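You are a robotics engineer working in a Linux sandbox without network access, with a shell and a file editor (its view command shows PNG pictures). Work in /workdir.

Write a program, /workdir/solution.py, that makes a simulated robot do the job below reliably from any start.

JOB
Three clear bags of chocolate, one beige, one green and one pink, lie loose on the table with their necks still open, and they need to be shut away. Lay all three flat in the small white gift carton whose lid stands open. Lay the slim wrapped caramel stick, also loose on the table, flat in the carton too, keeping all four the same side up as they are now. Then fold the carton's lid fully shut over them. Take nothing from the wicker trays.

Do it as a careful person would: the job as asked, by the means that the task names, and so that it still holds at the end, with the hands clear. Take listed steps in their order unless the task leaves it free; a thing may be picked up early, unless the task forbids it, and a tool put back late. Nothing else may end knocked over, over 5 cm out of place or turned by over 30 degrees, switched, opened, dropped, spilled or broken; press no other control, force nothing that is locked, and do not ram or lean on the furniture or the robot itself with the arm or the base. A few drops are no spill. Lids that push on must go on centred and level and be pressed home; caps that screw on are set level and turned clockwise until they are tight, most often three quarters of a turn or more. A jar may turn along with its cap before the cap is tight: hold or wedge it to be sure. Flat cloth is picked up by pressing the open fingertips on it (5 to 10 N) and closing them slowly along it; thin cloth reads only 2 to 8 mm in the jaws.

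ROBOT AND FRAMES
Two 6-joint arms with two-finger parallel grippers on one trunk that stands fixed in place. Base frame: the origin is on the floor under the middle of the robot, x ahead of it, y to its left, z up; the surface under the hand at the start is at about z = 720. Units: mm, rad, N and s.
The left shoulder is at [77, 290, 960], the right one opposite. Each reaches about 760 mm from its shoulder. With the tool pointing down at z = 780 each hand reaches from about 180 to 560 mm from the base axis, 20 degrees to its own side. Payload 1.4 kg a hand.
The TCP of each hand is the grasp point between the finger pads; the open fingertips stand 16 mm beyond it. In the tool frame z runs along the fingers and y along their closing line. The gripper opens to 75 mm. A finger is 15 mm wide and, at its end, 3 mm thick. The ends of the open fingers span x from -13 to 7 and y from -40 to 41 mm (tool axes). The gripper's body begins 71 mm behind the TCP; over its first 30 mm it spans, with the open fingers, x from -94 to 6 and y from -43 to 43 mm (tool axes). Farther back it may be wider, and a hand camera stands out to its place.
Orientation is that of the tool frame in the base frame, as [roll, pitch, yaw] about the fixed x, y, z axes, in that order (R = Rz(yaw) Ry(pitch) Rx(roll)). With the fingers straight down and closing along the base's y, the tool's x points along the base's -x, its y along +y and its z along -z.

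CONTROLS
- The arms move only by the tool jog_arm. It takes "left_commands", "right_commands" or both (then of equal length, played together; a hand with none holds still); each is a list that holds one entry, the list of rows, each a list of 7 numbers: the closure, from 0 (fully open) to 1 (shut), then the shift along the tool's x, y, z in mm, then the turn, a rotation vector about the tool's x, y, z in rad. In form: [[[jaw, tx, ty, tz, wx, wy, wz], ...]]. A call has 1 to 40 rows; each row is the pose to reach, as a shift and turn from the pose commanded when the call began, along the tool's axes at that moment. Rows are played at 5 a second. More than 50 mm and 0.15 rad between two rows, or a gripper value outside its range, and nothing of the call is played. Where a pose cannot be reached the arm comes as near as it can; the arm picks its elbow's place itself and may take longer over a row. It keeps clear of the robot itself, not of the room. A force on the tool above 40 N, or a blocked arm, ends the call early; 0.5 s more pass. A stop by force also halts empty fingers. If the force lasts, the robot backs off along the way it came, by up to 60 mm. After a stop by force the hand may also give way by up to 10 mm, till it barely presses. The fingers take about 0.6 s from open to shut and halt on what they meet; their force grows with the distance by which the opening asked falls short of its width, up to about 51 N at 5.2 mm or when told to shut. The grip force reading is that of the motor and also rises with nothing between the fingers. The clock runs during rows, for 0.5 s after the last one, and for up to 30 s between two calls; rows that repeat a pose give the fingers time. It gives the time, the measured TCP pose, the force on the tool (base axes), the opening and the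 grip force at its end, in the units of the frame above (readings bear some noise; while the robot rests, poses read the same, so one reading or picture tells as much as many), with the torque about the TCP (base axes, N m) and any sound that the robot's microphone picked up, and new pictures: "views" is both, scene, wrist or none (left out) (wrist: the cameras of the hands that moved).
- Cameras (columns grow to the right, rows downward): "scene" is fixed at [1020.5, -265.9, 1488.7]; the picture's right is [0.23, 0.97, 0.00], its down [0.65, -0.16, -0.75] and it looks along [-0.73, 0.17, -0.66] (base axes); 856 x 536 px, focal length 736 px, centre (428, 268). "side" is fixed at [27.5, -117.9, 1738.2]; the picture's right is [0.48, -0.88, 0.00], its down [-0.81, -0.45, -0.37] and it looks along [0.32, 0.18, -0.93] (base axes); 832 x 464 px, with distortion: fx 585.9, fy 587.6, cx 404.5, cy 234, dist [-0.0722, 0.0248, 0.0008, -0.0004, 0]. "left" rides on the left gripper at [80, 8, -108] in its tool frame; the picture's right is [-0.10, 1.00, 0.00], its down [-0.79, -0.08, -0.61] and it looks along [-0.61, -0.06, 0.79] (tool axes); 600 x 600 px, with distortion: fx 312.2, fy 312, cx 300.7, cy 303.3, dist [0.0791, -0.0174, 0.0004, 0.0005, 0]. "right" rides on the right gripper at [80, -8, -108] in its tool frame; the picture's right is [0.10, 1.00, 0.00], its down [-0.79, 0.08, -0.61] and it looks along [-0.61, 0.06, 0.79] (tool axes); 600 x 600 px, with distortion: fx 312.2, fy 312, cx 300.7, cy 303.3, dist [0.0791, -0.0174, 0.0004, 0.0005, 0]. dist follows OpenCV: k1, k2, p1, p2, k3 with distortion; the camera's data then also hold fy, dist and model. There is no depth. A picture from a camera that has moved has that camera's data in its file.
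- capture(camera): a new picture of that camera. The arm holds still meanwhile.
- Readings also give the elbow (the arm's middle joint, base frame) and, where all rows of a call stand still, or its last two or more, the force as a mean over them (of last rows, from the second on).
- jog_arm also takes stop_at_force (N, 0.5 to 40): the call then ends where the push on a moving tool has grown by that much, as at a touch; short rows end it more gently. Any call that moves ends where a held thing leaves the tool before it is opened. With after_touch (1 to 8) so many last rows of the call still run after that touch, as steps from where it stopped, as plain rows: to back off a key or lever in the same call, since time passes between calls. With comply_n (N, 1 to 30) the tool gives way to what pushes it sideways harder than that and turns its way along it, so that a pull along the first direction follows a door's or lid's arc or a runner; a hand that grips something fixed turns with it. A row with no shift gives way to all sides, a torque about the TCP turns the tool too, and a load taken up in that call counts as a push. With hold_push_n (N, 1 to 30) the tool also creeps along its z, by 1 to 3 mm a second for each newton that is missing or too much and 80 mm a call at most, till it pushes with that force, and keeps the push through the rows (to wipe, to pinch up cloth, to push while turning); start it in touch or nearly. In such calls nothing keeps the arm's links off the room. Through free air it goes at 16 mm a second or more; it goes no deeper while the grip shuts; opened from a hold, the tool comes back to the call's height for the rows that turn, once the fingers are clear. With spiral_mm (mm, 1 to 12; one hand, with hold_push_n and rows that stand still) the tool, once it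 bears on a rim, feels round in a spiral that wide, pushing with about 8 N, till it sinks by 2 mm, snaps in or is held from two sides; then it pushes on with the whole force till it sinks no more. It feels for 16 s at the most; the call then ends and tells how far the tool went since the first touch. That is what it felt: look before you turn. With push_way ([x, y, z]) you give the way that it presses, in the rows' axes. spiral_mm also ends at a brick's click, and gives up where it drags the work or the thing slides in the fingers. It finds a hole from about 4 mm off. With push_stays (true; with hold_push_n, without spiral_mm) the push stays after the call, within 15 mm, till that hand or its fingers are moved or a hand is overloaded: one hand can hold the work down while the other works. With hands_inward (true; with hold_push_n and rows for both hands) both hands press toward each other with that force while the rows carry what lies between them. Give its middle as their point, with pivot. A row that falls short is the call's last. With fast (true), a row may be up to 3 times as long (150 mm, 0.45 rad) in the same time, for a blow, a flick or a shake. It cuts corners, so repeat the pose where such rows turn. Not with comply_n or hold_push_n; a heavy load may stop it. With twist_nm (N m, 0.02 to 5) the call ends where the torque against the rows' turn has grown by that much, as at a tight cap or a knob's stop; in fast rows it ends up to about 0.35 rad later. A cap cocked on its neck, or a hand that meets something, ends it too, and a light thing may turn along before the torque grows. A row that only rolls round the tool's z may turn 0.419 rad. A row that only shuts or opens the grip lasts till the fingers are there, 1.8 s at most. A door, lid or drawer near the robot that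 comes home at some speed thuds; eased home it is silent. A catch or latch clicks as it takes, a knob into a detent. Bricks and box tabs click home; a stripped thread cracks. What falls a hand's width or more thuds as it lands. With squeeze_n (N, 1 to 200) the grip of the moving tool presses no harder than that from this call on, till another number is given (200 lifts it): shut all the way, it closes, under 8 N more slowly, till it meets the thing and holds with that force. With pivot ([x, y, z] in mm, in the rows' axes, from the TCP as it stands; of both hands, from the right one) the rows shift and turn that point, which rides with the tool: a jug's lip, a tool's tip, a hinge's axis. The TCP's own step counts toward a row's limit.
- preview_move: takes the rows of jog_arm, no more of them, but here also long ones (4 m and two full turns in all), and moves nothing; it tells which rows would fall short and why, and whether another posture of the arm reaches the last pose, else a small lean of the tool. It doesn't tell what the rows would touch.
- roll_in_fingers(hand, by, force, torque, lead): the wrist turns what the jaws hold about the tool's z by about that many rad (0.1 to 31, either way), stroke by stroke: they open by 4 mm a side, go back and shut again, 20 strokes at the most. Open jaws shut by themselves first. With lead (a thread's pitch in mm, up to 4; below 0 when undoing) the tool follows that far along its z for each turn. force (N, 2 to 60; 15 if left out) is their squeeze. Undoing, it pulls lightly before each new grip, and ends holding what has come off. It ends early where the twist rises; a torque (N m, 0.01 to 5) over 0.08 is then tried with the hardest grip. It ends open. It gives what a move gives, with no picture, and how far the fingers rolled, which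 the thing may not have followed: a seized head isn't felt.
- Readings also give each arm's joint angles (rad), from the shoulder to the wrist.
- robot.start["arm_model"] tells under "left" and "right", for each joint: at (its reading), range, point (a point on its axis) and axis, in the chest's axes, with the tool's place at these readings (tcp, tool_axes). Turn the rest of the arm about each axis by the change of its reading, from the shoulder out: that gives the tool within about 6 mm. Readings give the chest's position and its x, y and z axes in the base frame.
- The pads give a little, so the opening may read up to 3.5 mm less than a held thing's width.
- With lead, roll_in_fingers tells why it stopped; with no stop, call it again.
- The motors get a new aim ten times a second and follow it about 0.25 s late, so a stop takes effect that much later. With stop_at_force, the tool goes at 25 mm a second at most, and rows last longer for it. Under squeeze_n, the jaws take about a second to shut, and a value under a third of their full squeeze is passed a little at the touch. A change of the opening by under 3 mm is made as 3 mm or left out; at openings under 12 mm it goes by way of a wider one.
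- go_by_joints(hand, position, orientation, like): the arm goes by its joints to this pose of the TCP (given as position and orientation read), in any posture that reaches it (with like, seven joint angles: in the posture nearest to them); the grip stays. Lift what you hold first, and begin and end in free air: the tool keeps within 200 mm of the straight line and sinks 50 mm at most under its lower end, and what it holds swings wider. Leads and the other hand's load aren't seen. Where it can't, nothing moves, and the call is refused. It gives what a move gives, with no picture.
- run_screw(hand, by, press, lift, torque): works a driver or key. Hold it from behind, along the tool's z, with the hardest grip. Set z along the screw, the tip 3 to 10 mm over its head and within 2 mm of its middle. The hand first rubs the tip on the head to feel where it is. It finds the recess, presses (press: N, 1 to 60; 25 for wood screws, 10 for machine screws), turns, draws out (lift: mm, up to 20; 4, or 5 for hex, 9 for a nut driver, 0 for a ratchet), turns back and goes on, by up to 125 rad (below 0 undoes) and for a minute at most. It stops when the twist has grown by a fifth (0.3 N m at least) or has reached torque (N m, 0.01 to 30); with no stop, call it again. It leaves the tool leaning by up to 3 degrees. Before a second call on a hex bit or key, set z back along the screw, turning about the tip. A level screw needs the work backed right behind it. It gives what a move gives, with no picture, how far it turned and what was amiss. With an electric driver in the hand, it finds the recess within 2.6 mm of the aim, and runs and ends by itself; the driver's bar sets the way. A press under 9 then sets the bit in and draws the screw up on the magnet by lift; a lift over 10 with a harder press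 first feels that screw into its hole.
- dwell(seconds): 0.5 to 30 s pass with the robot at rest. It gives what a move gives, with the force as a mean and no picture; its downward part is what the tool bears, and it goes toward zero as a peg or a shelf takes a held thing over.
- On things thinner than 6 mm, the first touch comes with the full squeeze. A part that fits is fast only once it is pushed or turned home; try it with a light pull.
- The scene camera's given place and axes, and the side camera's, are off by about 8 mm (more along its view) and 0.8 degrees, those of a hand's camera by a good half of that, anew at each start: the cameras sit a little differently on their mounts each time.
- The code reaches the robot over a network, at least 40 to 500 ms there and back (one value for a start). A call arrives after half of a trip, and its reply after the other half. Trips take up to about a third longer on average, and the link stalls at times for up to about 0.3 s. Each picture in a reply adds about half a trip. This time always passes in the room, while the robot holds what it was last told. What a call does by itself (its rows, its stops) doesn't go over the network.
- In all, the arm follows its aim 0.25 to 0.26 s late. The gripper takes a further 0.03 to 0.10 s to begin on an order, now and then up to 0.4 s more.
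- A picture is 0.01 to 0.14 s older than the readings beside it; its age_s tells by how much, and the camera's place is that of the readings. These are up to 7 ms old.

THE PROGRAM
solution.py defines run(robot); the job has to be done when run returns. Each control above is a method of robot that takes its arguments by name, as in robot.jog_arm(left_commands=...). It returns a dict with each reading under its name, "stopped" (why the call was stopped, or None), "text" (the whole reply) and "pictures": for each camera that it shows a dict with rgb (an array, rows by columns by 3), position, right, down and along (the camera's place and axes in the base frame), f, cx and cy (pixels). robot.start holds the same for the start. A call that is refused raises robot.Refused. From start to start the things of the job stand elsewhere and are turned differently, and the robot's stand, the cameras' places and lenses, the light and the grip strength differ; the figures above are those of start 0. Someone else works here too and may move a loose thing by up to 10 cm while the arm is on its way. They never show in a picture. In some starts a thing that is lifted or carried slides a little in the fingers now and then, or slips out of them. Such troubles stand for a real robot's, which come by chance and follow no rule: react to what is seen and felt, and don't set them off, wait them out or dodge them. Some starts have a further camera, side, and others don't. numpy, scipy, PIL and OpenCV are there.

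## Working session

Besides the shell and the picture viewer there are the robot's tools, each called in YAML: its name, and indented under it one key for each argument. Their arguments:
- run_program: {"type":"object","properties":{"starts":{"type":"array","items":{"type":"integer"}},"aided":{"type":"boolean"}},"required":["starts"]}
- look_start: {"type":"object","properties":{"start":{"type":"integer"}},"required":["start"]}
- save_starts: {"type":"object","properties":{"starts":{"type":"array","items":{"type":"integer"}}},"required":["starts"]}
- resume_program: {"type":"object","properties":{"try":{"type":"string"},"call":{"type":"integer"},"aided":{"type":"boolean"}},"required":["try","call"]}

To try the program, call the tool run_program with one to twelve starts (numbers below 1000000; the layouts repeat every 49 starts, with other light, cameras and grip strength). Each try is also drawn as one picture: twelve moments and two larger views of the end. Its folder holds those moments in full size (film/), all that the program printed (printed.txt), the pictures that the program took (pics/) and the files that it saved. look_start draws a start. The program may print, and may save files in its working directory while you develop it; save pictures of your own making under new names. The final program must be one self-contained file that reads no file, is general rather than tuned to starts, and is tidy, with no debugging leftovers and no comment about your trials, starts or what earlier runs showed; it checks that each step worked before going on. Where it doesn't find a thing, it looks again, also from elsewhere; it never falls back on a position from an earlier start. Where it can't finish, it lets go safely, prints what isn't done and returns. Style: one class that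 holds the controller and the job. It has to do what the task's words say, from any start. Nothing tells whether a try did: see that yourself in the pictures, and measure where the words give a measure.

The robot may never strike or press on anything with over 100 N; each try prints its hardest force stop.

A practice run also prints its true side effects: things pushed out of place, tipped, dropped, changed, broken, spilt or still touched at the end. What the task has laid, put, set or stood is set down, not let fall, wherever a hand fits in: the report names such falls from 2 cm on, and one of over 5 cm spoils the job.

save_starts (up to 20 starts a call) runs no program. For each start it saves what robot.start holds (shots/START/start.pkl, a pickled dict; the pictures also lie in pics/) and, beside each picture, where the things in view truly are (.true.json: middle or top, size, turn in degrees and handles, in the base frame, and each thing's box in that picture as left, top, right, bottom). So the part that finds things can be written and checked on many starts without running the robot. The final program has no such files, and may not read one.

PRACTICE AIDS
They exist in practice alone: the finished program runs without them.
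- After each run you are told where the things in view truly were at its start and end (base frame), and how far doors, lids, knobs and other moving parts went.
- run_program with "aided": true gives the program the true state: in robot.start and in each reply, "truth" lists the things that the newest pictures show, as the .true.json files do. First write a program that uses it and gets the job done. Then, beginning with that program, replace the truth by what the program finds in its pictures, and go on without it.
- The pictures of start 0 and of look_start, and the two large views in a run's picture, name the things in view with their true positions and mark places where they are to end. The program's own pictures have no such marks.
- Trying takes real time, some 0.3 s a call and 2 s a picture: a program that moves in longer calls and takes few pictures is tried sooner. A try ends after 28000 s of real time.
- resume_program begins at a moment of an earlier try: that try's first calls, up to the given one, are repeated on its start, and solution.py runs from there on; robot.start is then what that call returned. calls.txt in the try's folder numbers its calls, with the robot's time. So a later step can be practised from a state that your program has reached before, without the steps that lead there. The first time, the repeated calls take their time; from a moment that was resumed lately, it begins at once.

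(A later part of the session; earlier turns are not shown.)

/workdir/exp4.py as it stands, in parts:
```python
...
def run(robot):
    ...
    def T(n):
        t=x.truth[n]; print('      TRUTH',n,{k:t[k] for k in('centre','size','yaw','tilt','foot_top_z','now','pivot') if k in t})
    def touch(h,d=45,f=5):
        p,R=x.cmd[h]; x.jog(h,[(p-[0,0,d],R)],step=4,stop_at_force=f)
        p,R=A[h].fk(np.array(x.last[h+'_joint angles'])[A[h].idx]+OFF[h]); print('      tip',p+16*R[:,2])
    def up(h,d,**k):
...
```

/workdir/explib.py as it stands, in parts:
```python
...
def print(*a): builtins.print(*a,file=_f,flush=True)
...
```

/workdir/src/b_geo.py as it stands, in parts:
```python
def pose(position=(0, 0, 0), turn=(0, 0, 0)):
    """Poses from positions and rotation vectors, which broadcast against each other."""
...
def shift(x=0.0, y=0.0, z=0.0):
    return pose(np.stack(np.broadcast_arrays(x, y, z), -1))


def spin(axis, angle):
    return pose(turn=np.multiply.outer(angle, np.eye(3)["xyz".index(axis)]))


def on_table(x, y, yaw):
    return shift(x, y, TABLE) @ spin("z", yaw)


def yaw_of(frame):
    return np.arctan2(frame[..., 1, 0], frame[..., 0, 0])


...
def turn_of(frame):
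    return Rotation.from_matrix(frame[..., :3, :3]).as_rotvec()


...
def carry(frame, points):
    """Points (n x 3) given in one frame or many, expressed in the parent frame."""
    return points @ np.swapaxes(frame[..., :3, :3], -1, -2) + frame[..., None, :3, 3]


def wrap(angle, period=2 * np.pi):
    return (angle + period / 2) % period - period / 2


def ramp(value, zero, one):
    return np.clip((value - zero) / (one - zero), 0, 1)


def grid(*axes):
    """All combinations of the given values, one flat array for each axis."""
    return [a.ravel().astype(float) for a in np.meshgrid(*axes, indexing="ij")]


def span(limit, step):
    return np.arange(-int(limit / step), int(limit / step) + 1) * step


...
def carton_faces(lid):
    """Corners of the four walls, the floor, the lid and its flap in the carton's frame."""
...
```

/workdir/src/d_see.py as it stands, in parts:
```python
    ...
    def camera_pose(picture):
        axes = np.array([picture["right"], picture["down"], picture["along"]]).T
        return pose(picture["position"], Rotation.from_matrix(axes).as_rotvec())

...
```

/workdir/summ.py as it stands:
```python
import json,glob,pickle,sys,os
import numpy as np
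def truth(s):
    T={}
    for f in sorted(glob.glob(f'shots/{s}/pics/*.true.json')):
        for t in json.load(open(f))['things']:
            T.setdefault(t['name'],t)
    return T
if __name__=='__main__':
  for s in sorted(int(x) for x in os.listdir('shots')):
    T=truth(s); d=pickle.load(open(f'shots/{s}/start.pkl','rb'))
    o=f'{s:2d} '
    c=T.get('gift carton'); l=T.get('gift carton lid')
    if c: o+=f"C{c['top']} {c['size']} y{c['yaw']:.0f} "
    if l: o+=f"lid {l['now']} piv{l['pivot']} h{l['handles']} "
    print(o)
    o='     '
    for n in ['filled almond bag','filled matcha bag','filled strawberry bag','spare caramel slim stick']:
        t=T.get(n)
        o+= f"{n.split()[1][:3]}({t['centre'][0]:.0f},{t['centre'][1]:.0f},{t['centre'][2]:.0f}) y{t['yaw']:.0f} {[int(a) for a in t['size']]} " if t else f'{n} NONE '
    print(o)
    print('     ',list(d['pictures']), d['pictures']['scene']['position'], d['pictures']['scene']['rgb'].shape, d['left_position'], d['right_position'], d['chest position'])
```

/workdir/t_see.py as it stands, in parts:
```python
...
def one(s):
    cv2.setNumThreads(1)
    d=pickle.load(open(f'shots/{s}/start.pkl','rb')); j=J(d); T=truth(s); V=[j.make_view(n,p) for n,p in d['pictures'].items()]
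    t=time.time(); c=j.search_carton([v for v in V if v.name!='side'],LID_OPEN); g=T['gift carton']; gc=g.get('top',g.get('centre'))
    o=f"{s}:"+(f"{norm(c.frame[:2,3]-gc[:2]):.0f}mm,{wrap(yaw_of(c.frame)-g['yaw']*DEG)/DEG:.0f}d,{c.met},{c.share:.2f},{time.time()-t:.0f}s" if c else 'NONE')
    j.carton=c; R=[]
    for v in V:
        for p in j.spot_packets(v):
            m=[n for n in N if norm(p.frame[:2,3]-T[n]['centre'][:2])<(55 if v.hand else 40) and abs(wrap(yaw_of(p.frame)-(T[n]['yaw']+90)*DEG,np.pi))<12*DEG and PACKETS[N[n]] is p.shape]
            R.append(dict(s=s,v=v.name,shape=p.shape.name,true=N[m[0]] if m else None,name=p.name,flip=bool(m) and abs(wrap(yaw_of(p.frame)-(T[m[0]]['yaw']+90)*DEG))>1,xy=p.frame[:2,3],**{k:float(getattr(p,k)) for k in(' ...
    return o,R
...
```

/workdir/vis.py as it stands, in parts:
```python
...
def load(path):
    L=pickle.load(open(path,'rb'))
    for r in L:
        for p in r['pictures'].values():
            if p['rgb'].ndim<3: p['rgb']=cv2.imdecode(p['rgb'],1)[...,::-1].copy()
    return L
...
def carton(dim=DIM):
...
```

View /workdir/v/a.png

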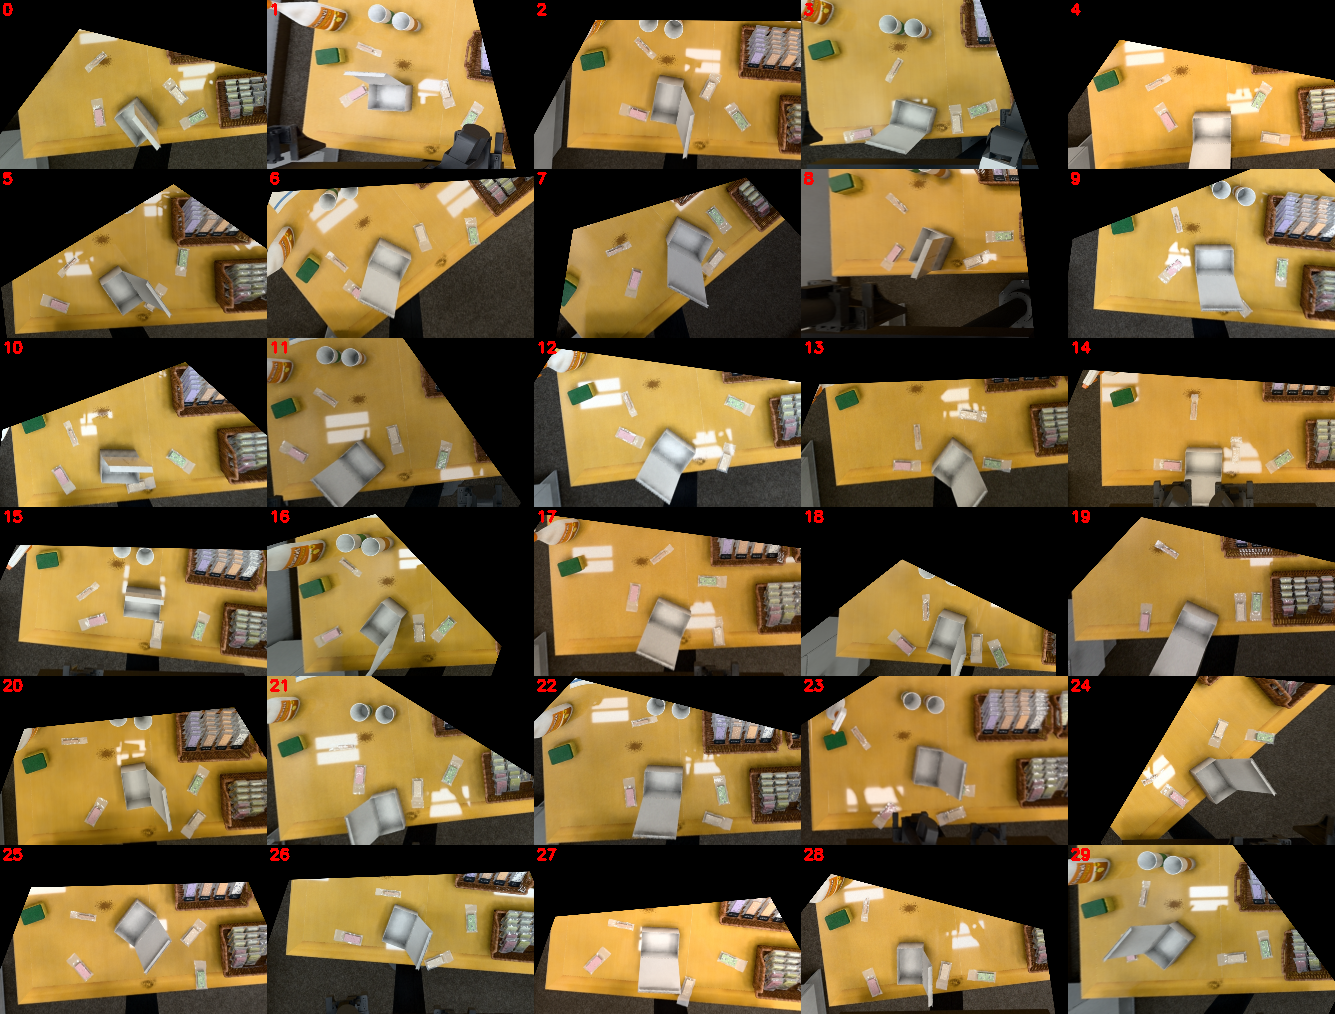

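```bash
cd /workdir && cat > src/a_head.py <<'E'
"""Lay three chocolate bags and a caramel stick in a gift carton and fold its lid shut.

The carton, whose shape is known, also serves to calibrate each arm and its camera. Every
packet is found again from close by before it is gripped, and is set down on a stack in the
middle of the carton. Poses are 4 x 4 matrices in the base frame; units are mm, rad and N.
"""
from itertools import product
from types import SimpleNamespace as Record

import cv2
import numpy as np
from numpy.linalg import inv, norm
from scipy.optimize import least_squares
from scipy.spatial.transform import Rotation

DEG = np.pi / 180
HANDS = {"left": 1, "right": -1}

# The table's height, and the middle and half sizes of the area that is searched.
TABLE = 720.0
AREA_MIDDLE, AREA = (480, 30), (360, 660)

# The carton's frame lies on the table under its middle, with x toward the hinge.
HALF_WIDTH, HALF_LENGTH, RIM, FLOOR = 54.7, 79.7, 38.0, 4.0
LID, FLAP, LID_OPEN = 110.5, 17.0, 120 * DEG

# A packet's frame lies under its middle, with x toward the neck. Film and sweet are half
# sizes; the sweet's middle lies at x = sweet_at. Closing jaws straighten it from up to skew.
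BAG = Record(name="bag", film=(63, 23), sweet=(36.5, 16), sweet_at=-20,
             grip=43.5, thick=8.5, skew=30 * DEG)
STICK = Record(name="caramel stick", film=(57, 14), sweet=(32.5, 6), sweet_at=-13,
               grip=28.5, thick=7.0, skew=45 * DEG)

# The arm: which readings are joints, their lag by friction, the links' masses (kg), the
# joints' usual give under load (rad per N m) and the usual error of their readings.
JOINTS = [0, 1, 3, 4, 5, 6]
LAG = np.array([4.0, 7.5, 6.3, 4.2, 4.5, 4.3]) * 1e-3
MASSES = np.array([0, 1.47, 0.98, 0.47, 0.4, 0.7])
SAG = np.array([0, 2, 1, 10, 12, 0]) * 1e-3
MISREAD = np.array([1, 1, 1, 2.5, 2.5, 2.5]) * DEG

# The hand in its tool frame: the widest opening, the point of touch, the corners of a finger
# as the camera sees it, and balls (x, y, z, radius) that fill a finger and the rest.
JAW = 75.0
TIP = np.array([4.0, 0, 16])
FINGER_OUTLINE = np.array([[9, -1, 16], [9, 4, 16], [-13, -1, 10], [-38, -1, -25],
                           [-60, -1, -60], [7, 33, -58]])
FINGER_BALLS = np.array([[2, 2, 12, 4], [-7, 2, 11, 4], [0, 3, 0, 6], [-14, 3, -2, 6],
                         [-2, 6, -18, 8], [-25, 5, -18, 8], [-4, 10, -38, 11], [-42, 8, -38, 11],
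                         [-10, 16, -60, 16], [-42, 14, -60, 16], [-70, 14, -64, 14]])
PALM_BALLS = np.array([[x, y, -82, 20] for x in (-14, -74) for y in (-32, 0, 32)]
                      + [[-44, 0, z, 36] for z in (-110, -140, -170)]
                      + [[86, 0, -116, 24], [50, 0, -122, 12], [20, 0, -128, 12]])

# The robot's base plate, with the room that the robot keeps round it: middle and half sizes.
BASE_PLATE = (0, 0, 810), (160, 445, 48)
E
python3 - <<'E'
s=open('/workdir/src/b_geo.py').read()
s=s.replace('''def yaw_of(frame):''','''def from_axes(position, axes):
    return pose(position, Rotation.from_matrix(np.transpose(axes)).as_rotvec())


def hand_pose(frame, facing=0.0, pitch=0.0, lean=0.0):
    """Tool poses with the fingertips at a frame's origin; pitch swings them the way they face."""
    return frame @ spin("z", facing) @ spin("x", lean) @ spin("y", np.pi - pitch) @ pose(-TIP)


def yaw_of(frame):''')
s=s.replace('''def wrap(angle''','''def place_of(frame, point):
    return frame[..., :3, :3] @ point + frame[..., :3, 3]


def angle_about(axis, one, other):
    """The turn about a unit axis that takes one direction to the other."""
    return np.arctan2(np.cross(one, other) @ axis,
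                      (one * other).sum(-1) - (one @ axis) * (other @ axis))


def wrap(angle''')
open('/workdir/src/b_geo.py','w').write(s)
E
cat > src/c_arm.py <<'E'


class CartonPacker:
    """The robot's controller and the job. A step that fails raises RuntimeError."""

    def __init__(self, robot):
        self.robot, self.readings = robot, dict(robot.start)
        self.arms = {hand: self.make_arm(hand) for hand in HANDS}
        self.nudges = {name: np.eye(4) for name in robot.start["pictures"] if name not in HANDS}
        self.carton = self.clutter = self.bare = None
        self.loose, self.packed, self.tried = [], [], []

    # ------------------------------------------------------------------ the arm's geometry

    def make_arm(self, hand):
        start = self.readings
        model = {key: np.array(value) for key, value in start["arm_model"][hand].items()}
        chest = from_axes(start["chest position"], start["chest axes"])
        axes, points = model["axis"][JOINTS] @ chest[:3, :3].T, carry(chest, model["point"][JOINTS])
        axes /= norm(axes, axis=1, keepdims=True)
        twists = np.zeros((6, 4, 4))
        twists[:, :3, :3], twists[:, :3, 3] = np.cross(np.eye(3), axes[:, None]), np.cross(points, axes)
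        tool = pose(start[f"{hand}_position"],
                    Rotation.from_euler("xyz", start[f"{hand}_orientation"]).as_rotvec())
        mount = inv(tool) @ self.camera_pose(start["pictures"][hand])
        return Record(hand=hand, axes=axes, points=points, twists=twists,
                      at=model["at"][JOINTS], limits=model["range"][JOINTS].T,
                      tool=chest @ from_axes(model["tcp"], model["tool_axes"]),
                      wrist=points[5] + axes[5] * (axes[5] @ (points[4] - points[5])),
                      given_mount=mount, mount=mount, offset=np.zeros(6), sag=SAG,
                      lead=np.zeros(6), jaw=start[f"{hand}_width"], held=None)

    def joints(self, arm):
        return np.array(self.readings[f"{arm.hand}_joint angles"])[JOINTS]

    def opening(self, arm):
        return self.readings[f"{arm.hand}_width"]

    @staticmethod
    def chain(arm, joints):
        """Tool pose, joint points and joint axes of the ideal arm at these angles."""
        turn = (joints - arm.at)[..., None, None]
        links = np.eye(4) + np.sin(turn) * arm.twists + (1 - np.cos(turn)) * (arm.twists @ arm.twists)
        for i in range(1, 6):
            links[..., i, :, :] = links[..., i - 1, :, :] @ links[..., i, :, :]
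        points, axes = (np.einsum("...jab,jb->...ja", links[..., :3, :3], vectors)
                        for vectors in (arm.points, arm.axes))
        return links[..., 5, :, :] @ arm.tool, points + links[..., :3, 3], axes

    def misreading(self, arm, joints):
        """What the true joint angles have over those read: an offset, and sag under weight."""
        tool, points, axes = self.chain(arm, joints)
        middles = (points + np.concatenate([points[..., 1:, :], tool[..., None, :3, 3]], -2)) / 2
        arms = (np.triu(np.ones((6, 6))) * MASSES) @ middles
        arms -= np.cumsum(MASSES[::-1])[::-1, None] * points
        return arm.offset + arm.sag * (np.cross(arms, [0, 0, -9.81e-3]) * axes).sum(-1)

    def tool_at(self, arm, joints=None):
        """The true tool pose at these readings, or at the present ones."""
        joints = self.joints(arm) if joints is None else joints
        return self.chain(arm, joints + self.misreading(arm, joints))[0]

    def joints_for(self, arm, tool):
        """Readings nearest to these true tool poses, and the room left to the arm's limits."""
        (pan, tilt, _, _, lean, roll), (base, shoulder, elbow, hinge) = arm.axes, arm.points[:4]

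        def tilted(angle):
            return pose(turn=np.multiply.outer(angle, tilt))[..., :3, :3]

        motion = tool @ inv(arm.tool)
        heading = angle_about(pan, arm.wrist - base, place_of(motion, arm.wrist) - base)
        motion = pose(base, np.multiply.outer(-heading, pan)) @ pose(-base) @ motion
        pitch = angle_about(tilt, roll, motion[..., :3, :3] @ roll)
        goal = place_of(motion, arm.wrist) + tilted(pitch) @ (hinge - arm.wrist) - shoulder
        upper, fore = elbow - shoulder, hinge - elbow
        cosine = ((goal ** 2).sum(-1) - upper @ upper - fore @ fore) / (2 * norm(upper) * norm(fore))
        bend = np.arccos(np.clip(cosine, -1, 0.98)) - angle_about(tilt, upper, fore)
        lift = angle_about(tilt, upper + tilted(bend) @ fore, goal)
        rest = tilted(-pitch) @ motion[..., :3, :3]
        joints = wrap(arm.at + np.stack([heading, lift, bend, pitch - lift - bend,
                                         angle_about(lean, roll, rest @ roll),
                                         angle_about(roll, lean @ rest, lean)], -1))
        joints -= self.misreading(arm, joints)
        room = np.minimum(joints - arm.limits[0], arm.limits[1] - joints).min(-1)
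        return np.clip(joints, *arm.limits), np.minimum(room, 0.98 - cosine)

    # ------------------------------------------------------------------ moving

    def jog(self, arm, steps, **options):
        """Play tool poses, given from the one now commanded, with the jaws at arm.jaw."""
        origin = np.eye(4)
        for first in range(0, len(steps), 40):
            part = inv(origin) @ steps[first:first + 40]
            rows = np.c_[np.full(len(part), 1 - arm.jaw / JAW).clip(0, 1), part[:, :3, 3], turn_of(part)]
            self.readings.update(self.robot.jog_arm(**{f"{arm.hand}_commands": [rows.tolist()]}, **options))
            if self.readings["stopped"]:
                arm.lead = np.zeros(6)
                raise RuntimeError(f"the {arm.hand} arm was stopped: {self.readings['stopped']}")
            origin = origin @ part[-1]

    def follow(self, arm, waypoints, pace):
        """Go through joint angles, at most pace mm a row, leading each joint by its friction."""
        here = self.joints(arm)
        aims = [here + arm.lead]
        for there in waypoints:
            tools = self.chain(arm, np.linspace(here, there, 9))[0]
            steps = inv(tools[:-1]) @ tools[1:]
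            length = 8 * max(norm(steps[:, :3, 3], axis=1).max(), 330 * norm(turn_of(steps), axis=1).max())
            eased = np.sin(np.linspace(0, np.pi / 2, int(length * np.pi / 2 / pace) + 2)[1:]) ** 2
            arm.lead = np.where(abs(there - here) > 1e-3, np.sign(there - here) * LAG,
                                arm.lead.clip(-LAG, LAG))
            aims += list(here + eased[:, None] * (there - here) + arm.lead)
            here = there
        tools = self.chain(arm, np.clip(aims, *arm.limits))[0]
        self.jog(arm, inv(tools[0]) @ tools[1:])

    def slide(self, arm, tool, pace=16, within=2.0):
        """Move a short way through free air, and correct till the tool has arrived."""
        goal = self.joints_for(arm, tool)[0]
        for _ in range(3):
            self.follow(arm, [goal], pace)
            miss = norm(self.tool_at(arm)[:3, 3] - tool[:3, 3])
            if miss < within:
                return
        if miss > within + 4:
            raise RuntimeError(f"the {arm.hand} hand stays {miss:.0f} mm from its aim")

    def travel(self, arm, goal):
        """Go to joint angles round whatever stands in the way."""
        if abs(goal - self.joints(arm)).max() > 0.02:
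            self.follow(arm, self.route(arm, goal), 28 if arm.held else 36)

    def lift(self, arm, height):
        self.follow(arm, self.joints_for(arm, shift(z=np.array([0.3, 1]) * height) @ self.tool_at(arm))[0], 16)

    def lower(self, arm, tool, depths=(6, 10, 15)):
        """Sink onto whatever lies at the tool pose. Gives the height above it at the touch.

        The joints are soft, so an aim a few mm too deep presses lightly and leaves the tool
        short of it. That push is taken back once it has been felt.
        """
        for depth in depths:
            goal = self.joints_for(arm, shift(z=-depth) @ tool)[0]
            self.follow(arm, [goal], 6)
            height = self.tool_at(arm)[2, 3] - tool[2, 3]
            if height + depth > 3.5:
                arm.lead += goal - self.joints(arm)
                self.follow(arm, [self.joints(arm)], 6)
                return height
        raise RuntimeError(f"the {arm.hand} hand feels nothing under it")

    def set_jaw(self, arm, width):
        """Open or shut the jaws, gently, with the arm at rest."""
        if width != arm.jaw:
            rows, arm.jaw = 4 if width else 8, min(width, JAW)
            self.jog(arm, np.tile(np.eye(4), (rows, 1, 1)), squeeze_n=14)
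E
cat > src/e_plan.py <<'E'

    # ------------------------------------------------------------------ keeping clear

    def balls(self, arm, joints, opening, held=None):
        """Middles and radii of balls that fill the fingers (tips first), the hand and its load."""
        tool, points, _ = self.chain(arm, joints + self.misreading(arm, joints))
        fingers = (FINGER_BALLS + [0, opening / 2, 0, 0])[:, None] * [[1, 1, 1, 1], [1, -1, 1, 1]]
        balls = np.vstack([*fingers, PALM_BALLS])
        if held:
            x, y = grid(np.linspace(-1, 1, 7), (-1, 1))
            rim = np.c_[x * (held.shape.film[0] - 4), y * (held.shape.film[1] - 4), 4 + 0 * x]
            balls = np.vstack([balls, np.c_[carry(held.frame, rim), 4 + 0 * x]])
        middles = np.concatenate([carry(tool, balls[:, :3]), points[..., 3:5, :]], -2)
        return middles, np.r_[balls[:, 3], 46, 48]

    def carton_boxes(self, lid):
        """Frames and half sizes of the carton's walls, lid and flap."""
        boxes = []
        for face in carton_faces(lid)[[0, 1, 2, 3, 5, 6]]:
            sides = face[[1, 3]] - face[0]
            u, v = sides / norm(sides, axis=1, keepdims=True)
            boxes.append((self.carton.frame @ from_axes(face.mean(0), [u, v, np.cross(u, v)]),
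                          np.r_[norm(sides, axis=1) / 2, 1]))
        return boxes

    def obstacles(self, arm, but=None):
        """Frames and half sizes of boxes round the robot itself and the loose packets."""
        boxes = [(pose(BASE_PLATE[0]), BASE_PLATE[1]), (pose(arm.points[0]), (55, 55, 110))]
        boxes += [(self.tool_at(other) @ shift(z=-110), (120, 70, 130))
                  for other in self.arms.values() if other is not arm]
        return boxes + [(p.frame, (*p.shape.film, p.shape.thick)) for p in self.loose if p is not but]

    @staticmethod
    def gap(middles, radii, boxes):
        """The least distance from the balls to any of the boxes."""
        least = np.inf
        for frame, half in boxes:
            beyond = np.maximum(abs((middles - frame[:3, 3]) @ frame[:3, :3]) - half, 0)
            least = np.minimum(least, np.einsum("...a,...a", beyond, beyond))
        return (np.sqrt(least) - radii).min(-1)

    def intrusion(self, middles, radii):
        """How deep the balls reach into space that other things on the table may fill."""
        if self.clutter is None:
            return np.zeros(middles.shape[:-2])
        height = self.clutter[self.cells(middles)]
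        return np.maximum((height > 0) * (TABLE + height - middles[..., 2] + radii), 0).max(-1)

    @staticmethod
    def cells(points):
        """Where points lie in the maps of the table, whose cells are 10 mm wide."""
        cell = np.round((np.clip(points[..., :2] - AREA_MIDDLE, np.negative(AREA), AREA) + AREA) / 10)
        return cell[..., 0].astype(int), cell[..., 1].astype(int)

    def route(self, arm, goal):
        """Joint angles along a short, low and clear way to the goal."""
        start = self.joints(arm)
        rise, fall, x, y = grid((0, 45, 100, 160), (0, 45, 100, 160), span(110, 110), span(110, 110))
        first = self.joints_for(arm, shift(z=rise) @ self.tool_at(arm, start))[0]
        last = self.joints_for(arm, shift(z=fall) @ self.tool_at(arm, goal))[0]
        middle = self.joints_for(arm, shift(x, y) @ self.tool_at(arm, (first + last) / 2))[0]
        ways = np.broadcast_arrays(start, first, middle, last, goal)
        joints = np.concatenate([np.linspace(a, b, count, axis=1)
                                 for a, b, count in zip(ways, ways[1:], (7, 14, 14, 7))], 1)
        middles, radii = self.balls(arm, joints, self.opening(arm), arm.held)
        boxes = self.obstacles(arm) + [(pose(), (2000, 2000, TABLE))]
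        gap = self.gap(middles, radii, boxes + (self.carton_boxes(self.carton.lid) if self.carton else []))
        length = norm(np.diff(middles[:, :, 0], axis=1), axis=-1).sum(1)
        cost = (length + 20 * np.maximum(25 - gap.min(1), 0) + 10 * np.maximum(25 - gap, 0).mean(1)
                + 8 * self.intrusion(middles, radii).max(1))
        cost[gap.min(1) < min(8, gap[0, 0] - 1, gap[0, -1] - 1)] = np.inf
        if not np.isfinite(cost.min()):
            raise RuntimeError(f"the {arm.hand} arm has no clear way")
        return [way[cost.argmin()] for way in ways[1:]]

    # ------------------------------------------------------------------ choosing poses

    def strain(self, arm, joints, room, gap, intrusion):
        """Cost of postures near the arm's limits, near obstacles or like ones that failed."""
        cost = 2 * ramp(room, 0.2, 0) ** 2 + 4 * ramp(gap, 16, 0) ** 2 + intrusion / 10
        for hand, tried in self.tried:
            cost = cost + (hand == arm.hand) * ramp(abs(joints - tried).max(-1), 0.3, 0)
        return np.where(gap > 2, cost, np.inf)

    def rate(self, arm, tools, opening, rise, but):
        """Cost of coming straight down by rise to each tool pose; infinite where that can't be."""
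        joints, room = self.joints_for(arm, tools)
        cost, near = np.full(room.shape, np.inf), room > 0.03
        if near.any():
            way, room = self.joints_for(arm, shift(z=np.linspace(0, rise, 4)) @ tools[near][:, None])
            middles, radii = self.balls(arm, way, opening)
            gap = self.gap(middles, radii, self.obstacles(arm, but) + self.carton_boxes(self.carton.lid))
            gap = np.minimum(gap, (middles[..., 2] - radii - TABLE)[..., 12:].min(-1)).min(1)
            cost[near] = self.strain(arm, joints[near], room.min(1), gap * (room.min(1) > 0.02),
                                     self.intrusion(middles[:, 0], radii))
        return cost

    def plan_transfer(self, packet, places, prices, rise):
        """For each of the frames in places, the best way to lay the packet there."""
        shape, plans = packet.shape, [Record(cost=np.inf)] * len(places)
        along, facing, pitch = grid((-45, -28, -12, 5, 20), (0, np.pi), np.arange(-30, 46, 7.5) * DEG)
        skew, lean = grid(np.linspace(-1, 1, 7) * shape.skew, span(4.1 * DEG, 4 * DEG))
        roll, nod = grid(span(12.1 * DEG, 6 * DEG), span(4.1 * DEG, 4 * DEG))
        holds = hand_pose(shift(along), facing, pitch)
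        grips = hand_pose(packet.frame @ shift(along[:, None]), facing[:, None] + skew, pitch[:, None], lean)
        tilts = (shift(z=abs(roll) * shape.film[1] + abs(nod) * shape.film[0] / 2)
                 @ spin("x", roll) @ spin("y", nod))
        for arm in self.arms.values():
            take = self.rate(arm, grips, self.wide(shape), HOVER, packet)
            take += 1.5 * abs(skew / shape.skew) ** 1.5 + abs(lean) / (4 * DEG)
            take += (((pitch - 8 * DEG) / (35 * DEG)) ** 2 + ((along + 12) / 28) ** 2)[:, None]
            usable = np.flatnonzero(np.isfinite(take.min(1)))
            for i, (place, price) in enumerate(zip(places, prices) if len(usable) else ()):
                cost = self.rate(arm, place @ tilts @ holds[usable, None], shape.grip + RELEASE, rise, packet)
                cost += price + take.min(1)[usable, None] + abs(roll) / (6 * DEG) + abs(nod) / (3 * DEG)
                j, k = np.unravel_index(cost.argmin(), cost.shape)
                if cost[j, k] < plans[i].cost:
                    grip = grips[usable[j], take[usable[j]].argmin()]
                    plans[i] = Record(cost=cost[j, k], arm=arm, grip=inv(packet.frame) @ grip,
                                      hold=holds[usable[j]], place=place, tilt=tilts[k])
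        return plans

    @staticmethod
    def wide(shape):
        return 66
E
cat >> src/a_head.py <<'E'

# Height from which a packet is looked at before it is gripped, and how far the jaws part to let go.
HOVER, RELEASE = 60.0, 10.0
E
cat > t_plan.py <<'E'
import sys,pickle,time
from summ import truth
exec(''.join(open(f'src/{n}.py').read() for n in('a_head','b_geo','c_arm','d_see','e_plan')))
np.set_printoptions(precision=2,suppress=True,linewidth=170)
N={'filled almond bag':BAG,'filled matcha bag':BAG,'filled strawberry bag':BAG,'spare caramel slim stick':STICK}
def setup(s):
    d=pickle.load(open(f'shots/{s}/start.pkl','rb')); j=CartonPacker(Record(start=d)); T=truth(s); g=T['gift carton']; gc=g.get('top',g.get('centre'))
    j.carton=Record(frame=on_table(*gc[:2],g['yaw']*DEG),lid=LID_OPEN)
    j.loose=[Record(frame=on_table(*T[n]['centre'][:2],(T[n]['yaw']+90)*DEG),shape=N[n]) for n in N]
    for h,a in j.arms.items():
        q=np.zeros(7); q[JOINTS]=j.joints_for(a,hand_pose(shift(270,330*HANDS[h],960),-.6*HANDS[h],-.15))[0]; j.readings[h+'_joint angles']=q
    return j
def one(s):
    j=setup(s); o=f'{s:2d}'; t=time.time()
    for k,p in enumerate(list(j.loose)):
        yaw,d=grid((-np.pi/2,np.pi/2),span(16.1*DEG,8*DEG))
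        P=j.plan_transfer(p,j.carton.frame@spin('z',yaw+d)@shift(3,0,4+8.5*k),abs(d)/(12*DEG),55-8.5*k); i=np.argmin([a.cost for a in P]); b=P[i]
        if np.isfinite(b.cost):
            g=b.grip; o+=f" |{b.cost:4.1f}{b.arm.hand[0]} p{np.arcsin(-b.hold[2,0])/DEG:3.0f} s{wrap(np.arctan2(g[1,1],g[0,1])-np.pi/2,np.pi)/DEG:3.0f} l{np.arcsin(g[2,1])/DEG:2.0f} a{place_of(g,TIP)[0]:3.0f} t{turn_of(b.tilt)[0]/DEG:3.0f},{turn_of(b.tilt)[1]/DEG:2.0f},{d[i]/DEG:3.0f}"
        else: o+=' |  NONE'+' '*30
        j.loose=j.loose[1:]
    return o+f' {time.time()-t:.0f}s'
if __name__=='__main__':
    j=setup(0); a=j.arms['left']; q=np.random.default_rng(0).uniform([-1,0,.8,-1,.6,-2],[1,1.5,2,1.4,2.5,2],(200,6)); q2,r=j.joints_for(a,j.tool_at(a,q)); print(np.percentile(abs(q2-q).max(1),[50,90,100])*1e3)
    from multiprocessing import Pool
    print(*Pool(2).map(one,range(30)),sep='\n')
E
OMP_NUM_THREADS=1 python3 t_plan.py
```

```text
[0.36 0.57 0.71]
 0 | 0.1r p  7 s  0 l 0 a-12 t  0, 0,  0 | 0.0r p  7 s  0 l 0 a-12 t  0, 0,  0 | 0.0l p  7 s  0 l 0 a-12 t  0, 0,  0 | 0.2l p 23 s  0 l 0 a-12 t  0, 0,  0 3s
 1 | 0.3r p 23 s  0 l 0 a-12 t  0, 0,  0 | 0.1r p 15 s  0 l 0 a-12 t  0, 0,  0 | 0.0l p  7 s  0 l 0 a-12 t  0, 0,  0 | 3.0l p 38 s 45 l 0 a  5 t  0, 0,  0 2s
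 2 | 2.8r p 15 s  0 l 4 a  5 t  0, 0,  0 | 0.1r p 15 s  0 l 0 a-12 t  0, 0,  0 | 0.0l p  7 s  0 l 0 a-12 t  0, 0,  0 | 2.5l p 38 s-45 l 0 a-12 t  0, 0,  0 2s
 3 | 0.2l p  7 s  0 l 0 a-12 t  0, 0,  0 | 0.2r p 15 s  0 l 0 a-12 t  0, 0,  0 | 0.0l p  7 s  0 l 0 a-12 t  0, 0,  0 | 0.0l p  7 s  0 l 0 a-12 t  0, 0,  0 4s
 4 | 0.2r p  0 s  0 l 0 a-12 t  0, 0,  0 | 0.0r p  7 s  0 l 0 a-12 t  0, 0,  0 | 0.0l p  7 s  0 l 0 a-12 t  0, 0,  0 | 0.0l p  7 s  0 l 0 a-12 t  0, 0,  0 3s
 5 | 1.6r p 15 s 10 l 0 a-28 t  0, 0,  0 | 0.1r p 15 s  0 l 0 a-12 t  0, 0,  0 | 0.0l p  7 s  0 l 0 a-12 t  0, 0,  0 | 0.0l p  7 s  0 l 0 a-12 t  0, 0,  0 3s
 6 | 0.7r p 30 s  0 l 0 a-12 t  0, 0,  0 | 0.2r p 23 s  0 l 0 a-12 t  0, 0,  0 | 0.0l p  7 s  0 l 0 a-12 t  0, 0,  0 | 0.0l p  7 s  0 l 0 a-12 t  0, 0,  0 3s
 7 | 0.7r p 30 s  0 l 0 a-12 t  0, 0,  0 | 0.8r p 38 s  0 l 0 a-12 t  0, 0,  0 | 6.4r p 45 s-30 l-4 a 20 t  0, 0,  0 | 6.4l p 38 s  0 l 0 a  5 t 12, 0, 16 1s
 8 | 1.2r p 38 s  0 l 0 a-12 t  0, 0,  0 | 0.7r p 30 s  0 l 0 a-12 t  0, 0,  0 | 0.0l p 15 s  0 l 0 a-12 t  0, 0,  0 | 1.8l p 45 s-15 l 0 a-12 t  0, 0,  0 2s
 9 | 2.1r p 15 s 30 l 0 a  5 t  0, 0,  0 | 0.1r p 15 s  0 l 0 a-12 t  0, 0,  0 | 0.0l p  7 s  0 l 0 a-12 t  0, 0,  0 | 0.4l p 30 s  0 l 0 a-12 t  0, 0,  0 2s
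10 | 1.4l p -7 s 10 l 0 a  5 t  0, 0,  0 | 0.2r p 23 s  0 l 0 a-12 t  0, 0,  0 | 0.2l p -7 s -0 l 0 a-12 t  0, 0,  0 | 0.0l p  7 s  0 l 0 a-12 t  0, 0,  0 3s
11 | 0.2l p  7 s  0 l 0 a-12 t  0, 0,  0 | 1.1l p 38 s  0 l 0 a-12 t  0, 0,  0 | 0.0l p  7 s  0 l 0 a-12 t  0, 0,  0 | 0.4l p 30 s  0 l 0 a-12 t  0, 0,  0 3s
12 | 0.1r p  7 s  0 l 0 a-12 t  0, 0,  0 | 0.1r p 15 s  0 l 0 a-12 t  0, 0,  0 | 0.0l p  7 s  0 l 0 a-12 t  0, 0,  0 | 0.1l p 15 s  0 l 0 a-12 t  0, 0,  0 4s
13 | 0.2r p 15 s  0 l 0 a-12 t  0, 0,  0 | 0.5r p 30 s  0 l 0 a-12 t  0, 0,  0 | 0.0l p  7 s  0 l 0 a-12 t  0, 0,  0 | 0.0l p  7 s  0 l 0 a-12 t  0, 0,  0 4s
14 | 0.3r p  7 s  0 l 0 a-12 t  0, 0,  0 | 0.0r p  7 s  0 l 0 a-12 t  0, 0,  0 | 0.0l p  7 s  0 l 0 a-12 t  0, 0,  0 | 0.0l p 15 s  0 l 0 a-12 t  0, 0,  0 3s
15 | 0.6r p  7 s-10 l 0 a-12 t  0, 0,  0 | 0.1r p  0 s  0 l 0 a-12 t  0, 0,  0 | 0.0l p  7 s  0 l 0 a-12 t  0, 0,  0 | 0.0l p  7 s  0 l 0 a-12 t  0, 0,  0 3s
16 | 6.1r p  0 s-10 l-4 a-28 t  0, 0,  0 | 0.5l p 30 s  0 l 0 a-12 t  0, 0,  0 | 0.0l p  7 s  0 l 0 a-12 t  0, 0,  0 | 0.3l p 23 s  0 l 0 a-12 t  0, 0,  0 3s
17 | 0.6r p  0 s  0 l 0 a  5 t  0, 0,  0 | 0.0r p  7 s  0 l 0 a-12 t  0, 0,  0 | 0.0l p  7 s  0 l 0 a-12 t  0, 0,  0 | 0.7l p 38 s  0 l 0 a-12 t  0, 0,  0 2s
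18 |  NONE                               | 4.2r p  0 s 30 l 4 a 20 t  0, 0,  0 | 0.0l p 15 s  0 l 0 a-12 t  0, 0,  0 | 0.0l p  7 s  0 l 0 a-12 t  0, 0,  0 3s
19 | 1.3r p  0 s 10 l 0 a-12 t  0, 0,  0 | 0.0r p  7 s  0 l 0 a-12 t  0, 0,  0 | 0.0l p  7 s  0 l 0 a-12 t  0, 0,  0 | 1.8l p 38 s-30 l 0 a-12 t  0, 0,  0 2s
20 | 4.1r p 15 s-30 l 0 a-45 t  0, 0,  0 | 0.0r p  7 s  0 l 0 a-12 t  0, 0,  0 | 0.4l p-15 s  0 l 0 a-12 t  0, 0,  0 | 0.3l p  0 s 15 l 0 a-12 t  0, 0,  0 2s
21 | 0.2l p  7 s  0 l 0 a-12 t  0, 0,  0 | 0.7r p  0 s  0 l 0 a  5 t  0, 0,  0 | 0.5l p-15 s  0 l 0 a-12 t  0, 0,  0 | 0.1l p  0 s  0 l 0 a-12 t  0, 0,  0 4s
22 | 1.3r p 15 s  0 l 0 a-28 t  0, 0,  0 | 0.1r p 15 s  0 l 0 a-12 t  0, 0,  0 | 0.2l p -7 s  0 l 0 a-12 t  0, 0,  0 | 2.2l p 38 s 45 l 0 a-12 t  0, 0,  0 2s
23 | 3.0l p  7 s  0 l-4 a-28 t  0, 0,  0 | 0.3l p  7 s 10 l 0 a-12 t  0, 0,  0 | 1.5l p  7 s-20 l 0 a-28 t  0, 0,  0 | 0.0l p 15 s  0 l 0 a-12 t  0, 0,  0 2s
24 | 2.3l p 38 s-20 l 0 a-12 t  0, 0,  0 | 0.0r p  7 s  0 l 0 a-12 t  0, 0,  0 | 0.0l p  7 s  0 l 0 a-12 t  0, 0,  0 | 0.0l p  7 s  0 l 0 a-12 t  0, 0,  0 4s
25 | 2.5l p 45 s  0 l 0 a-12 t  0, 0,  0 | 3.8r p -7 s  0 l 0 a  5 t -6, 0,  0 | 0.2l p 23 s  0 l 0 a-12 t  0, 0,  0 | 0.2l p 23 s  0 l 0 a-12 t  0, 0,  0 1s
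26 | 0.3l p 23 s  0 l 0 a-12 t  0, 0,  0 | 0.8r p 38 s  0 l 0 a-12 t  0, 0,  0 | 0.0l p 15 s  0 l 0 a-12 t  0, 0,  0 | 3.3l p 45 s 45 l 0 a  5 t  0, 0,  0 2s
27 | 2.2r p 23 s-10 l 0 a-45 t  0, 0,  0 | 0.2r p 23 s  0 l 0 a-12 t  0, 0,  0 | 0.0l p  7 s  0 l 0 a-12 t  0, 0,  0 | 0.0l p  7 s  0 l 0 a-12 t  0, 0,  0 3s
28 | 4.9l p -7 s-30 l 4 a-12 t  0, 0,  0 | 0.9l p 30 s  0 l 0 a-28 t  0, 0,  0 | 2.0l p-15 s  0 l 0 a 20 t  0, 0,  0 | 0.0l p 15 s  0 l 0 a-12 t  0, 0,  0 2s
29 | 0.2l p 15 s  0 l 0 a-12 t  0, 0,  0 | 5.2r p 23 s  0 l 0 a  5 t 12, 0, 16 | 1.0l p 38 s  0 l 0 a-28 t  0, 0,  0 | 0.4l p 30 s  0 l 0 a-12 t  0, 0,  0 2s
```

```bash
cd /workdir && cat > t1.py <<'E'
from t_plan import *
for s in range(30):
    j=setup(s)
    for k,p in enumerate(j.loose):
        f=inv(j.carton.frame)@p.frame
        if 0<f[0,3]<185 and abs(f[1,3])<150: print(s,k,f[:2,3].round(),round(yaw_of(f)/DEG),'carton',j.carton.frame[:2,3],round(yaw_of(j.carton.frame)/DEG),'bag',p.frame[:2,3])
j=setup(18); j.loose=j.loose[:1]
yaw,d=grid((-np.pi/2,np.pi/2),span(16.1*DEG,8*DEG))
P=j.plan_transfer(j.loose[0],j.carton.frame@spin('z',yaw+d)@shift(3,0,4),abs(d)/(12*DEG),55); print([a.cost for a in P])
# base plate margin
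import re
j=setup(0); a=j.arms['right']; o=[]
for yaw,tilt,z,r in pickle.load(open('runs/007_start0/prev.pkl','rb')):
    m=re.search(r"row (\d+): the arm would meet",r['text'])
    if m:
        X=320-5*(int(m.group(1))-1); T=shift(X,-100,z)@spin('z',yaw*DEG)@spin('y',np.pi-tilt*DEG); q,room=j.joints_for(a,T)
        if room>0: o.append(f"{yaw},{tilt},{z}:{X} {j.gap(*j.balls(a,q,75),j.obstacles(a)[:1]):.0f}/{j.gap(*j.balls(a,q,44),j.obstacles(a)[:1]):.0f}")
print(' | '.join(o))
E
python3 t1.py
```

```text
2 0 [175.  73.] 72 carton [455.  37.] -100 bag [ 496. -148.]
5 0 [ 109. -137.] 21 carton [331. 106.] -54 bag [284. -63.]
13 1 [179. 102.] 28 carton [314. -12.] -127 bag [ 288. -216.]
16 0 [142.  52.] 131 carton [358. 119.] -128 bag [311. -25.]
18 0 [142. -37.] -73 carton [322. -20.] -109 bag [ 241. -142.]
22 2 [  68. -150.] -171 carton [412.  65.] 177 bag [352. 218.]
23 1 [172. -89.] 6 carton [445.  61.] -100 bag [327. -93.]
24 0 [150. 145.] -147 carton [378.  17.] -56 bag [582. -26.]
28 0 [146. -72.] -102 carton [322. 154.] -90 bag [250.   8.]
29 2 [136. 138.] -39 carton [435. 142.] 50 bag [417. 335.]
[inf, inf, inf, inf, inf, inf, inf, inf, inf, inf]
-60,-20,736:200 -7/1 | -60,-20,790:200 -7/6 | -60,-20,850:195 -6/7 | -60,0,736:225 -2/-2 | -60,0,790:210 -7/6 | -60,0,850:195 -6/7 | -60,25,736:250 2/2 | -60,25,790:240 -8/-8 | -30,-20,736:175 -8/-8 | -30,-20,790:185 -4/4 | -30,-20,850:185 -4/4 | -30,0,736:250 -9/-9 | -30,0,790:190 -4/4 | -30,0,850:185 -1/6 | -30,25,736:295 1/1 | -30,25,790:280 -14/-14 | -30,25,850:185 -1/3 | 0,-20,736:150 -8/-8 | 0,-20,790:170 -0/-0 | 0,-20,850:170 -0/-0 | 0,0,736:260 -10/-10 | 0,0,790:170 3/3 | 0,0,850:165 -1/-1 | 0,25,736:305 -6/-6 | 0,25,790:300 -11/-11 | 0,25,850:170 2/2 | 45,-20,736:190 -8/-8 | 45,-20,790:190 -5/5 | 45,-20,850:190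 -5/5 | 45,0,736:230 -15/-15 | 45,0,790:200 -7/4 | 45,0,850:190 -5/6 | 45,25,736:260 -14/-14 | 45,25,790:255 -19/-19 | 45,25,850:190 -5/3 | 90,-20,736:215 -15/1 | 90,-20,790:215 -15/1 | 90,-20,850:195 -8/-0 | 90,0,736:215 -15/1 | 90,0,790:215 -15/1 | 90,0,850:195 -6/4 | 90,25,736:215 -15/1 | 90,25,790:215 -15/1 | 90,25,850:195 -6/3 | 135,-20,736:265 -7/-7 | 135,-20,790:275 3/3 | 135,-20,850:215 -4/2 | 135,0,736:265 5/10 | 135,0,790:260 0/9 | 135,0,850:200 -5/3 | 135,25,736:240 4/14 | 135,25,790:220 -1/7 | 135,25,850:195 -6/3
```

```bash
cd /workdir && python3 - <<'E'
s=open('src/a_head.py').read()
s=s.replace("""[-2, 6, -18, 8], [-25, 5, -18, 8], [-4, 10, -38, 11], [-42, 8, -38, 11],
                         [-10, 16, -60, 16], [-42, 14, -60, 16], [-70, 14, -64, 14]])""","""[-2, 4, -18, 8], [-25, 4, -18, 8], [-4, 5, -38, 11], [-42, 5, -38, 11],
                         [-8, 5, -60, 15], [-42, 5, -60, 15], [-70, 5, -64, 14]])""")
s=s.replace("for y in (-32, 0, 32)","for y in (-27, 0, 27)").replace("[86, 0, -116, 24]","[80, 0, -113, 22]").replace("(160, 445, 48)","(168, 450, 52)")
open('src/a_head.py','w').write(s)
E
python3 t1.py | tail -2; OMP_NUM_THREADS=1 python3 t_plan.py | awk -F'|' '{for(i=2;i<=NF;i++) if($i+0>2.4||$i~/NONE/) print $1,i-2,$i}'
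```

```text
[inf, inf, inf, inf, inf, inf, inf, inf, inf, inf]
-60,-20,736:200 -7/-6 | -60,-20,790:200 -8/4 | -60,-20,850:195 -6/-1 | -60,0,736:225 -5/-5 | -60,0,790:210 -6/7 | -60,0,850:195 -6/-1 | -60,25,736:250 -0/-0 | -60,25,790:240 -10/-10 | -30,-20,736:175 -14/-14 | -30,-20,790:185 -6/-4 | -30,-20,850:185 -6/-4 | -30,0,736:250 -9/-9 | -30,0,790:190 -7/0 | -30,0,850:185 -6/-2 | -30,25,736:295 1/1 | -30,25,790:280 -14/-14 | -30,25,850:185 -6/-3 | 0,-20,736:150 -14/-14 | 0,-20,790:170 -4/-4 | 0,-20,850:170 -4/-4 | 0,0,736:260 -10/-10 | 0,0,790:170 -5/-5 | 0,0,850:165 -6/-6 | 0,25,736:305 -5/-5 | 0,25,790:300 -10/-10 | 0,25,850:170 -4/-4 | 45,-20,736:190 -14/-14 | 45,-20,790:190 -8/-3 | 45,-20,850:190 -6/-3 | 45,0,736:230 -17/-17 | 45,0,790:200 -7/4 | 45,0,850:190 -6/-2 | 45,25,736:260 -15/-15 | 45,25,790:255 -20/-20 | 45,25,850:190 -6/-3 | 90,-20,736:215 -11/-0 | 90,-20,790:215 -11/-0 | 90,-20,850:195 -8/-7 | 90,0,736:215 -11/-0 | 90,0,790:215 -11/2 | 90,0,850:195 -6/-4 | 90,25,736:215 -11/-0 | 90,25,790:215 -11/2 | 90,25,850:195 -6/-4 | 135,-20,736:265 -11/-11 | 135,-20,790:275 -1/-1 | 135,-20,850:215 -8/-2 | 135,0,736:265 3/6 | 135,0,790:260 -2/3 | 135,0,850:200 -6/-2 | 135,25,736:240 2/10 | 135,25,790:220 -5/3 | 135,25,850:195 -6/-5
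 1  3  2.6l p 45 s 45 l 0 a-12 t  0, 0,  0 2s
 7  2  6.0l p 38 s  0 l 0 a-12 t-12, 0, 16 
 7  3  5.2l p 38 s  0 l 0 a-12 t 12, 0, 16 1s
16  0  3.9r p  0 s-20 l-4 a-28 t  0, 0,  0 
18  0   NONE                               
18  1  4.7r p  0 s 30 l 4 a 20 t  0, 0,  0 
20  0  4.5r p 23 s-30 l 4 a-45 t  0, 0,  0 
25  1  2.9r p -7 s  0 l 0 a-12 t-12, 0,  0 
26  3  3.0l p 45 s 45 l 0 a  5 t  0, 0,  0 2s
28  0  3.8l p-15 s-30 l 0 a  5 t  0, 0,  0 
29  1  4.8r p 23 s  0 l 0 a  5 t 12, 0, 16 
```

```bash
cd /workdir && cat > t1.py <<'E'
from t_plan import *
j=setup(18); p=j.loose[0]; print(p.frame[:2,3],yaw_of(p.frame)/DEG,j.loose[1].frame[:2,3],yaw_of(j.loose[1].frame)/DEG); j.loose=[p]
for lid in (120,105):
 for h,a in j.arms.items():
  for L in (0,4,8,12):
    along,facing,pitch,skew,lean=grid((-56,-45,-28,-12,5),(0,np.pi),np.arange(-45,46,5)*DEG,span(45.1*DEG,7.5*DEG),(-L*DEG,L*DEG))
    T=hand_pose(p.frame@shift(along),facing+skew,pitch,lean); q,room=j.joints_for(a,shift(z=np.linspace(0,60,4))@T[:,None]); m,r=j.balls(a,q,66)
    g1=j.gap(m,r,j.obstacles(a,p)); g2=j.gap(m,r,j.carton_boxes(lid*DEG)); o=f'{lid} {h} {L}'
    for n,sk in((4,31),(4,46),(1,31)):
        g=np.where((room[:,:n].min(1)>.03)&(abs(skew)<sk*DEG),np.minimum(g1,g2)[:,:n].min(1),-99); i=g.argmax(); o+=f' | gap {g[i]:.0f} a{along[i]:.0f} f{facing[i]/DEG:.0f} p{pitch[i]/DEG:.0f} s{skew[i]/DEG:.0f}'
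    print(o)
E
python3 t1.py
```

```text
[ 241. -142.] 178.0 [ 218. -238.] 24.0
120 left 0 | gap -9 a-12 f0 p5 s30 | gap -4 a-12 f0 p5 s45 | gap -5 a-45 f0 p5 s30
120 left 4 | gap -8 a-12 f0 p10 s30 | gap -6 a-28 f0 p0 s45 | gap 1 a5 f0 p20 s0
120 left 8 | gap -5 a-45 f0 p-15 s15 | gap -4 a-28 f0 p0 s45 | gap 7 a5 f0 p20 s0
120 left 12 | gap -5 a-28 f0 p0 s0 | gap -4 a-45 f0 p-5 s45 | gap 5 a-56 f0 p-10 s0
120 right 0 | gap 7 a5 f180 p-45 s-30 | gap 23 a5 f180 p-45 s-45 | gap 20 a5 f180 p-45 s-30
120 right 4 | gap 9 a5 f180 p-45 s-30 | gap 24 a5 f180 p-45 s-45 | gap 30 a5 f180 p-45 s-30
120 right 8 | gap 10 a5 f180 p-45 s-30 | gap 26 a5 f180 p-45 s-45 | gap 39 a5 f180 p-45 s-30
120 right 12 | gap 12 a5 f180 p-45 s-30 | gap 28 a5 f180 p-45 s-45 | gap 42 a5 f180 p-45 s-30
105 left 0 | gap 4 a-12 f0 p10 s0 | gap 4 a-12 f0 p10 s0 | gap 7 a-28 f0 p5 s0
105 left 4 | gap 7 a-56 f0 p-10 s7 | gap 7 a-56 f0 p-10 s7 | gap 14 a-12 f0 p15 s0
105 left 8 | gap 8 a-56 f0 p-10 s0 | gap 8 a-56 f0 p-10 s0 | gap 20 a-56 f0 p-5 s0
105 left 12 | gap 3 a-45 f0 p-10 s0 | gap 3 a-45 f0 p-10 s0 | gap 19 a-56 f0 p-5 s0
105 right 0 | gap 30 a5 f180 p-45 s-30 | gap 42 a-12 f180 p-45 s-45 | gap 45 a5 f180 p-45 s-30
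105 right 4 | gap 32 a5 f180 p-45 s-30 | gap 41 a5 f180 p-45 s-45 | gap 48 a5 f180 p-45 s-30
105 right 8 | gap 35 a5 f180 p-45 s-30 | gap 43 a5 f180 p-45 s-37 | gap 50 a5 f180 p-45 s-30
105 right 12 | gap 38 a5 f180 p-45 s-30 | gap 43 a5 f180 p-45 s-37 | gap 51 a5 f180 p-45 s-30
```

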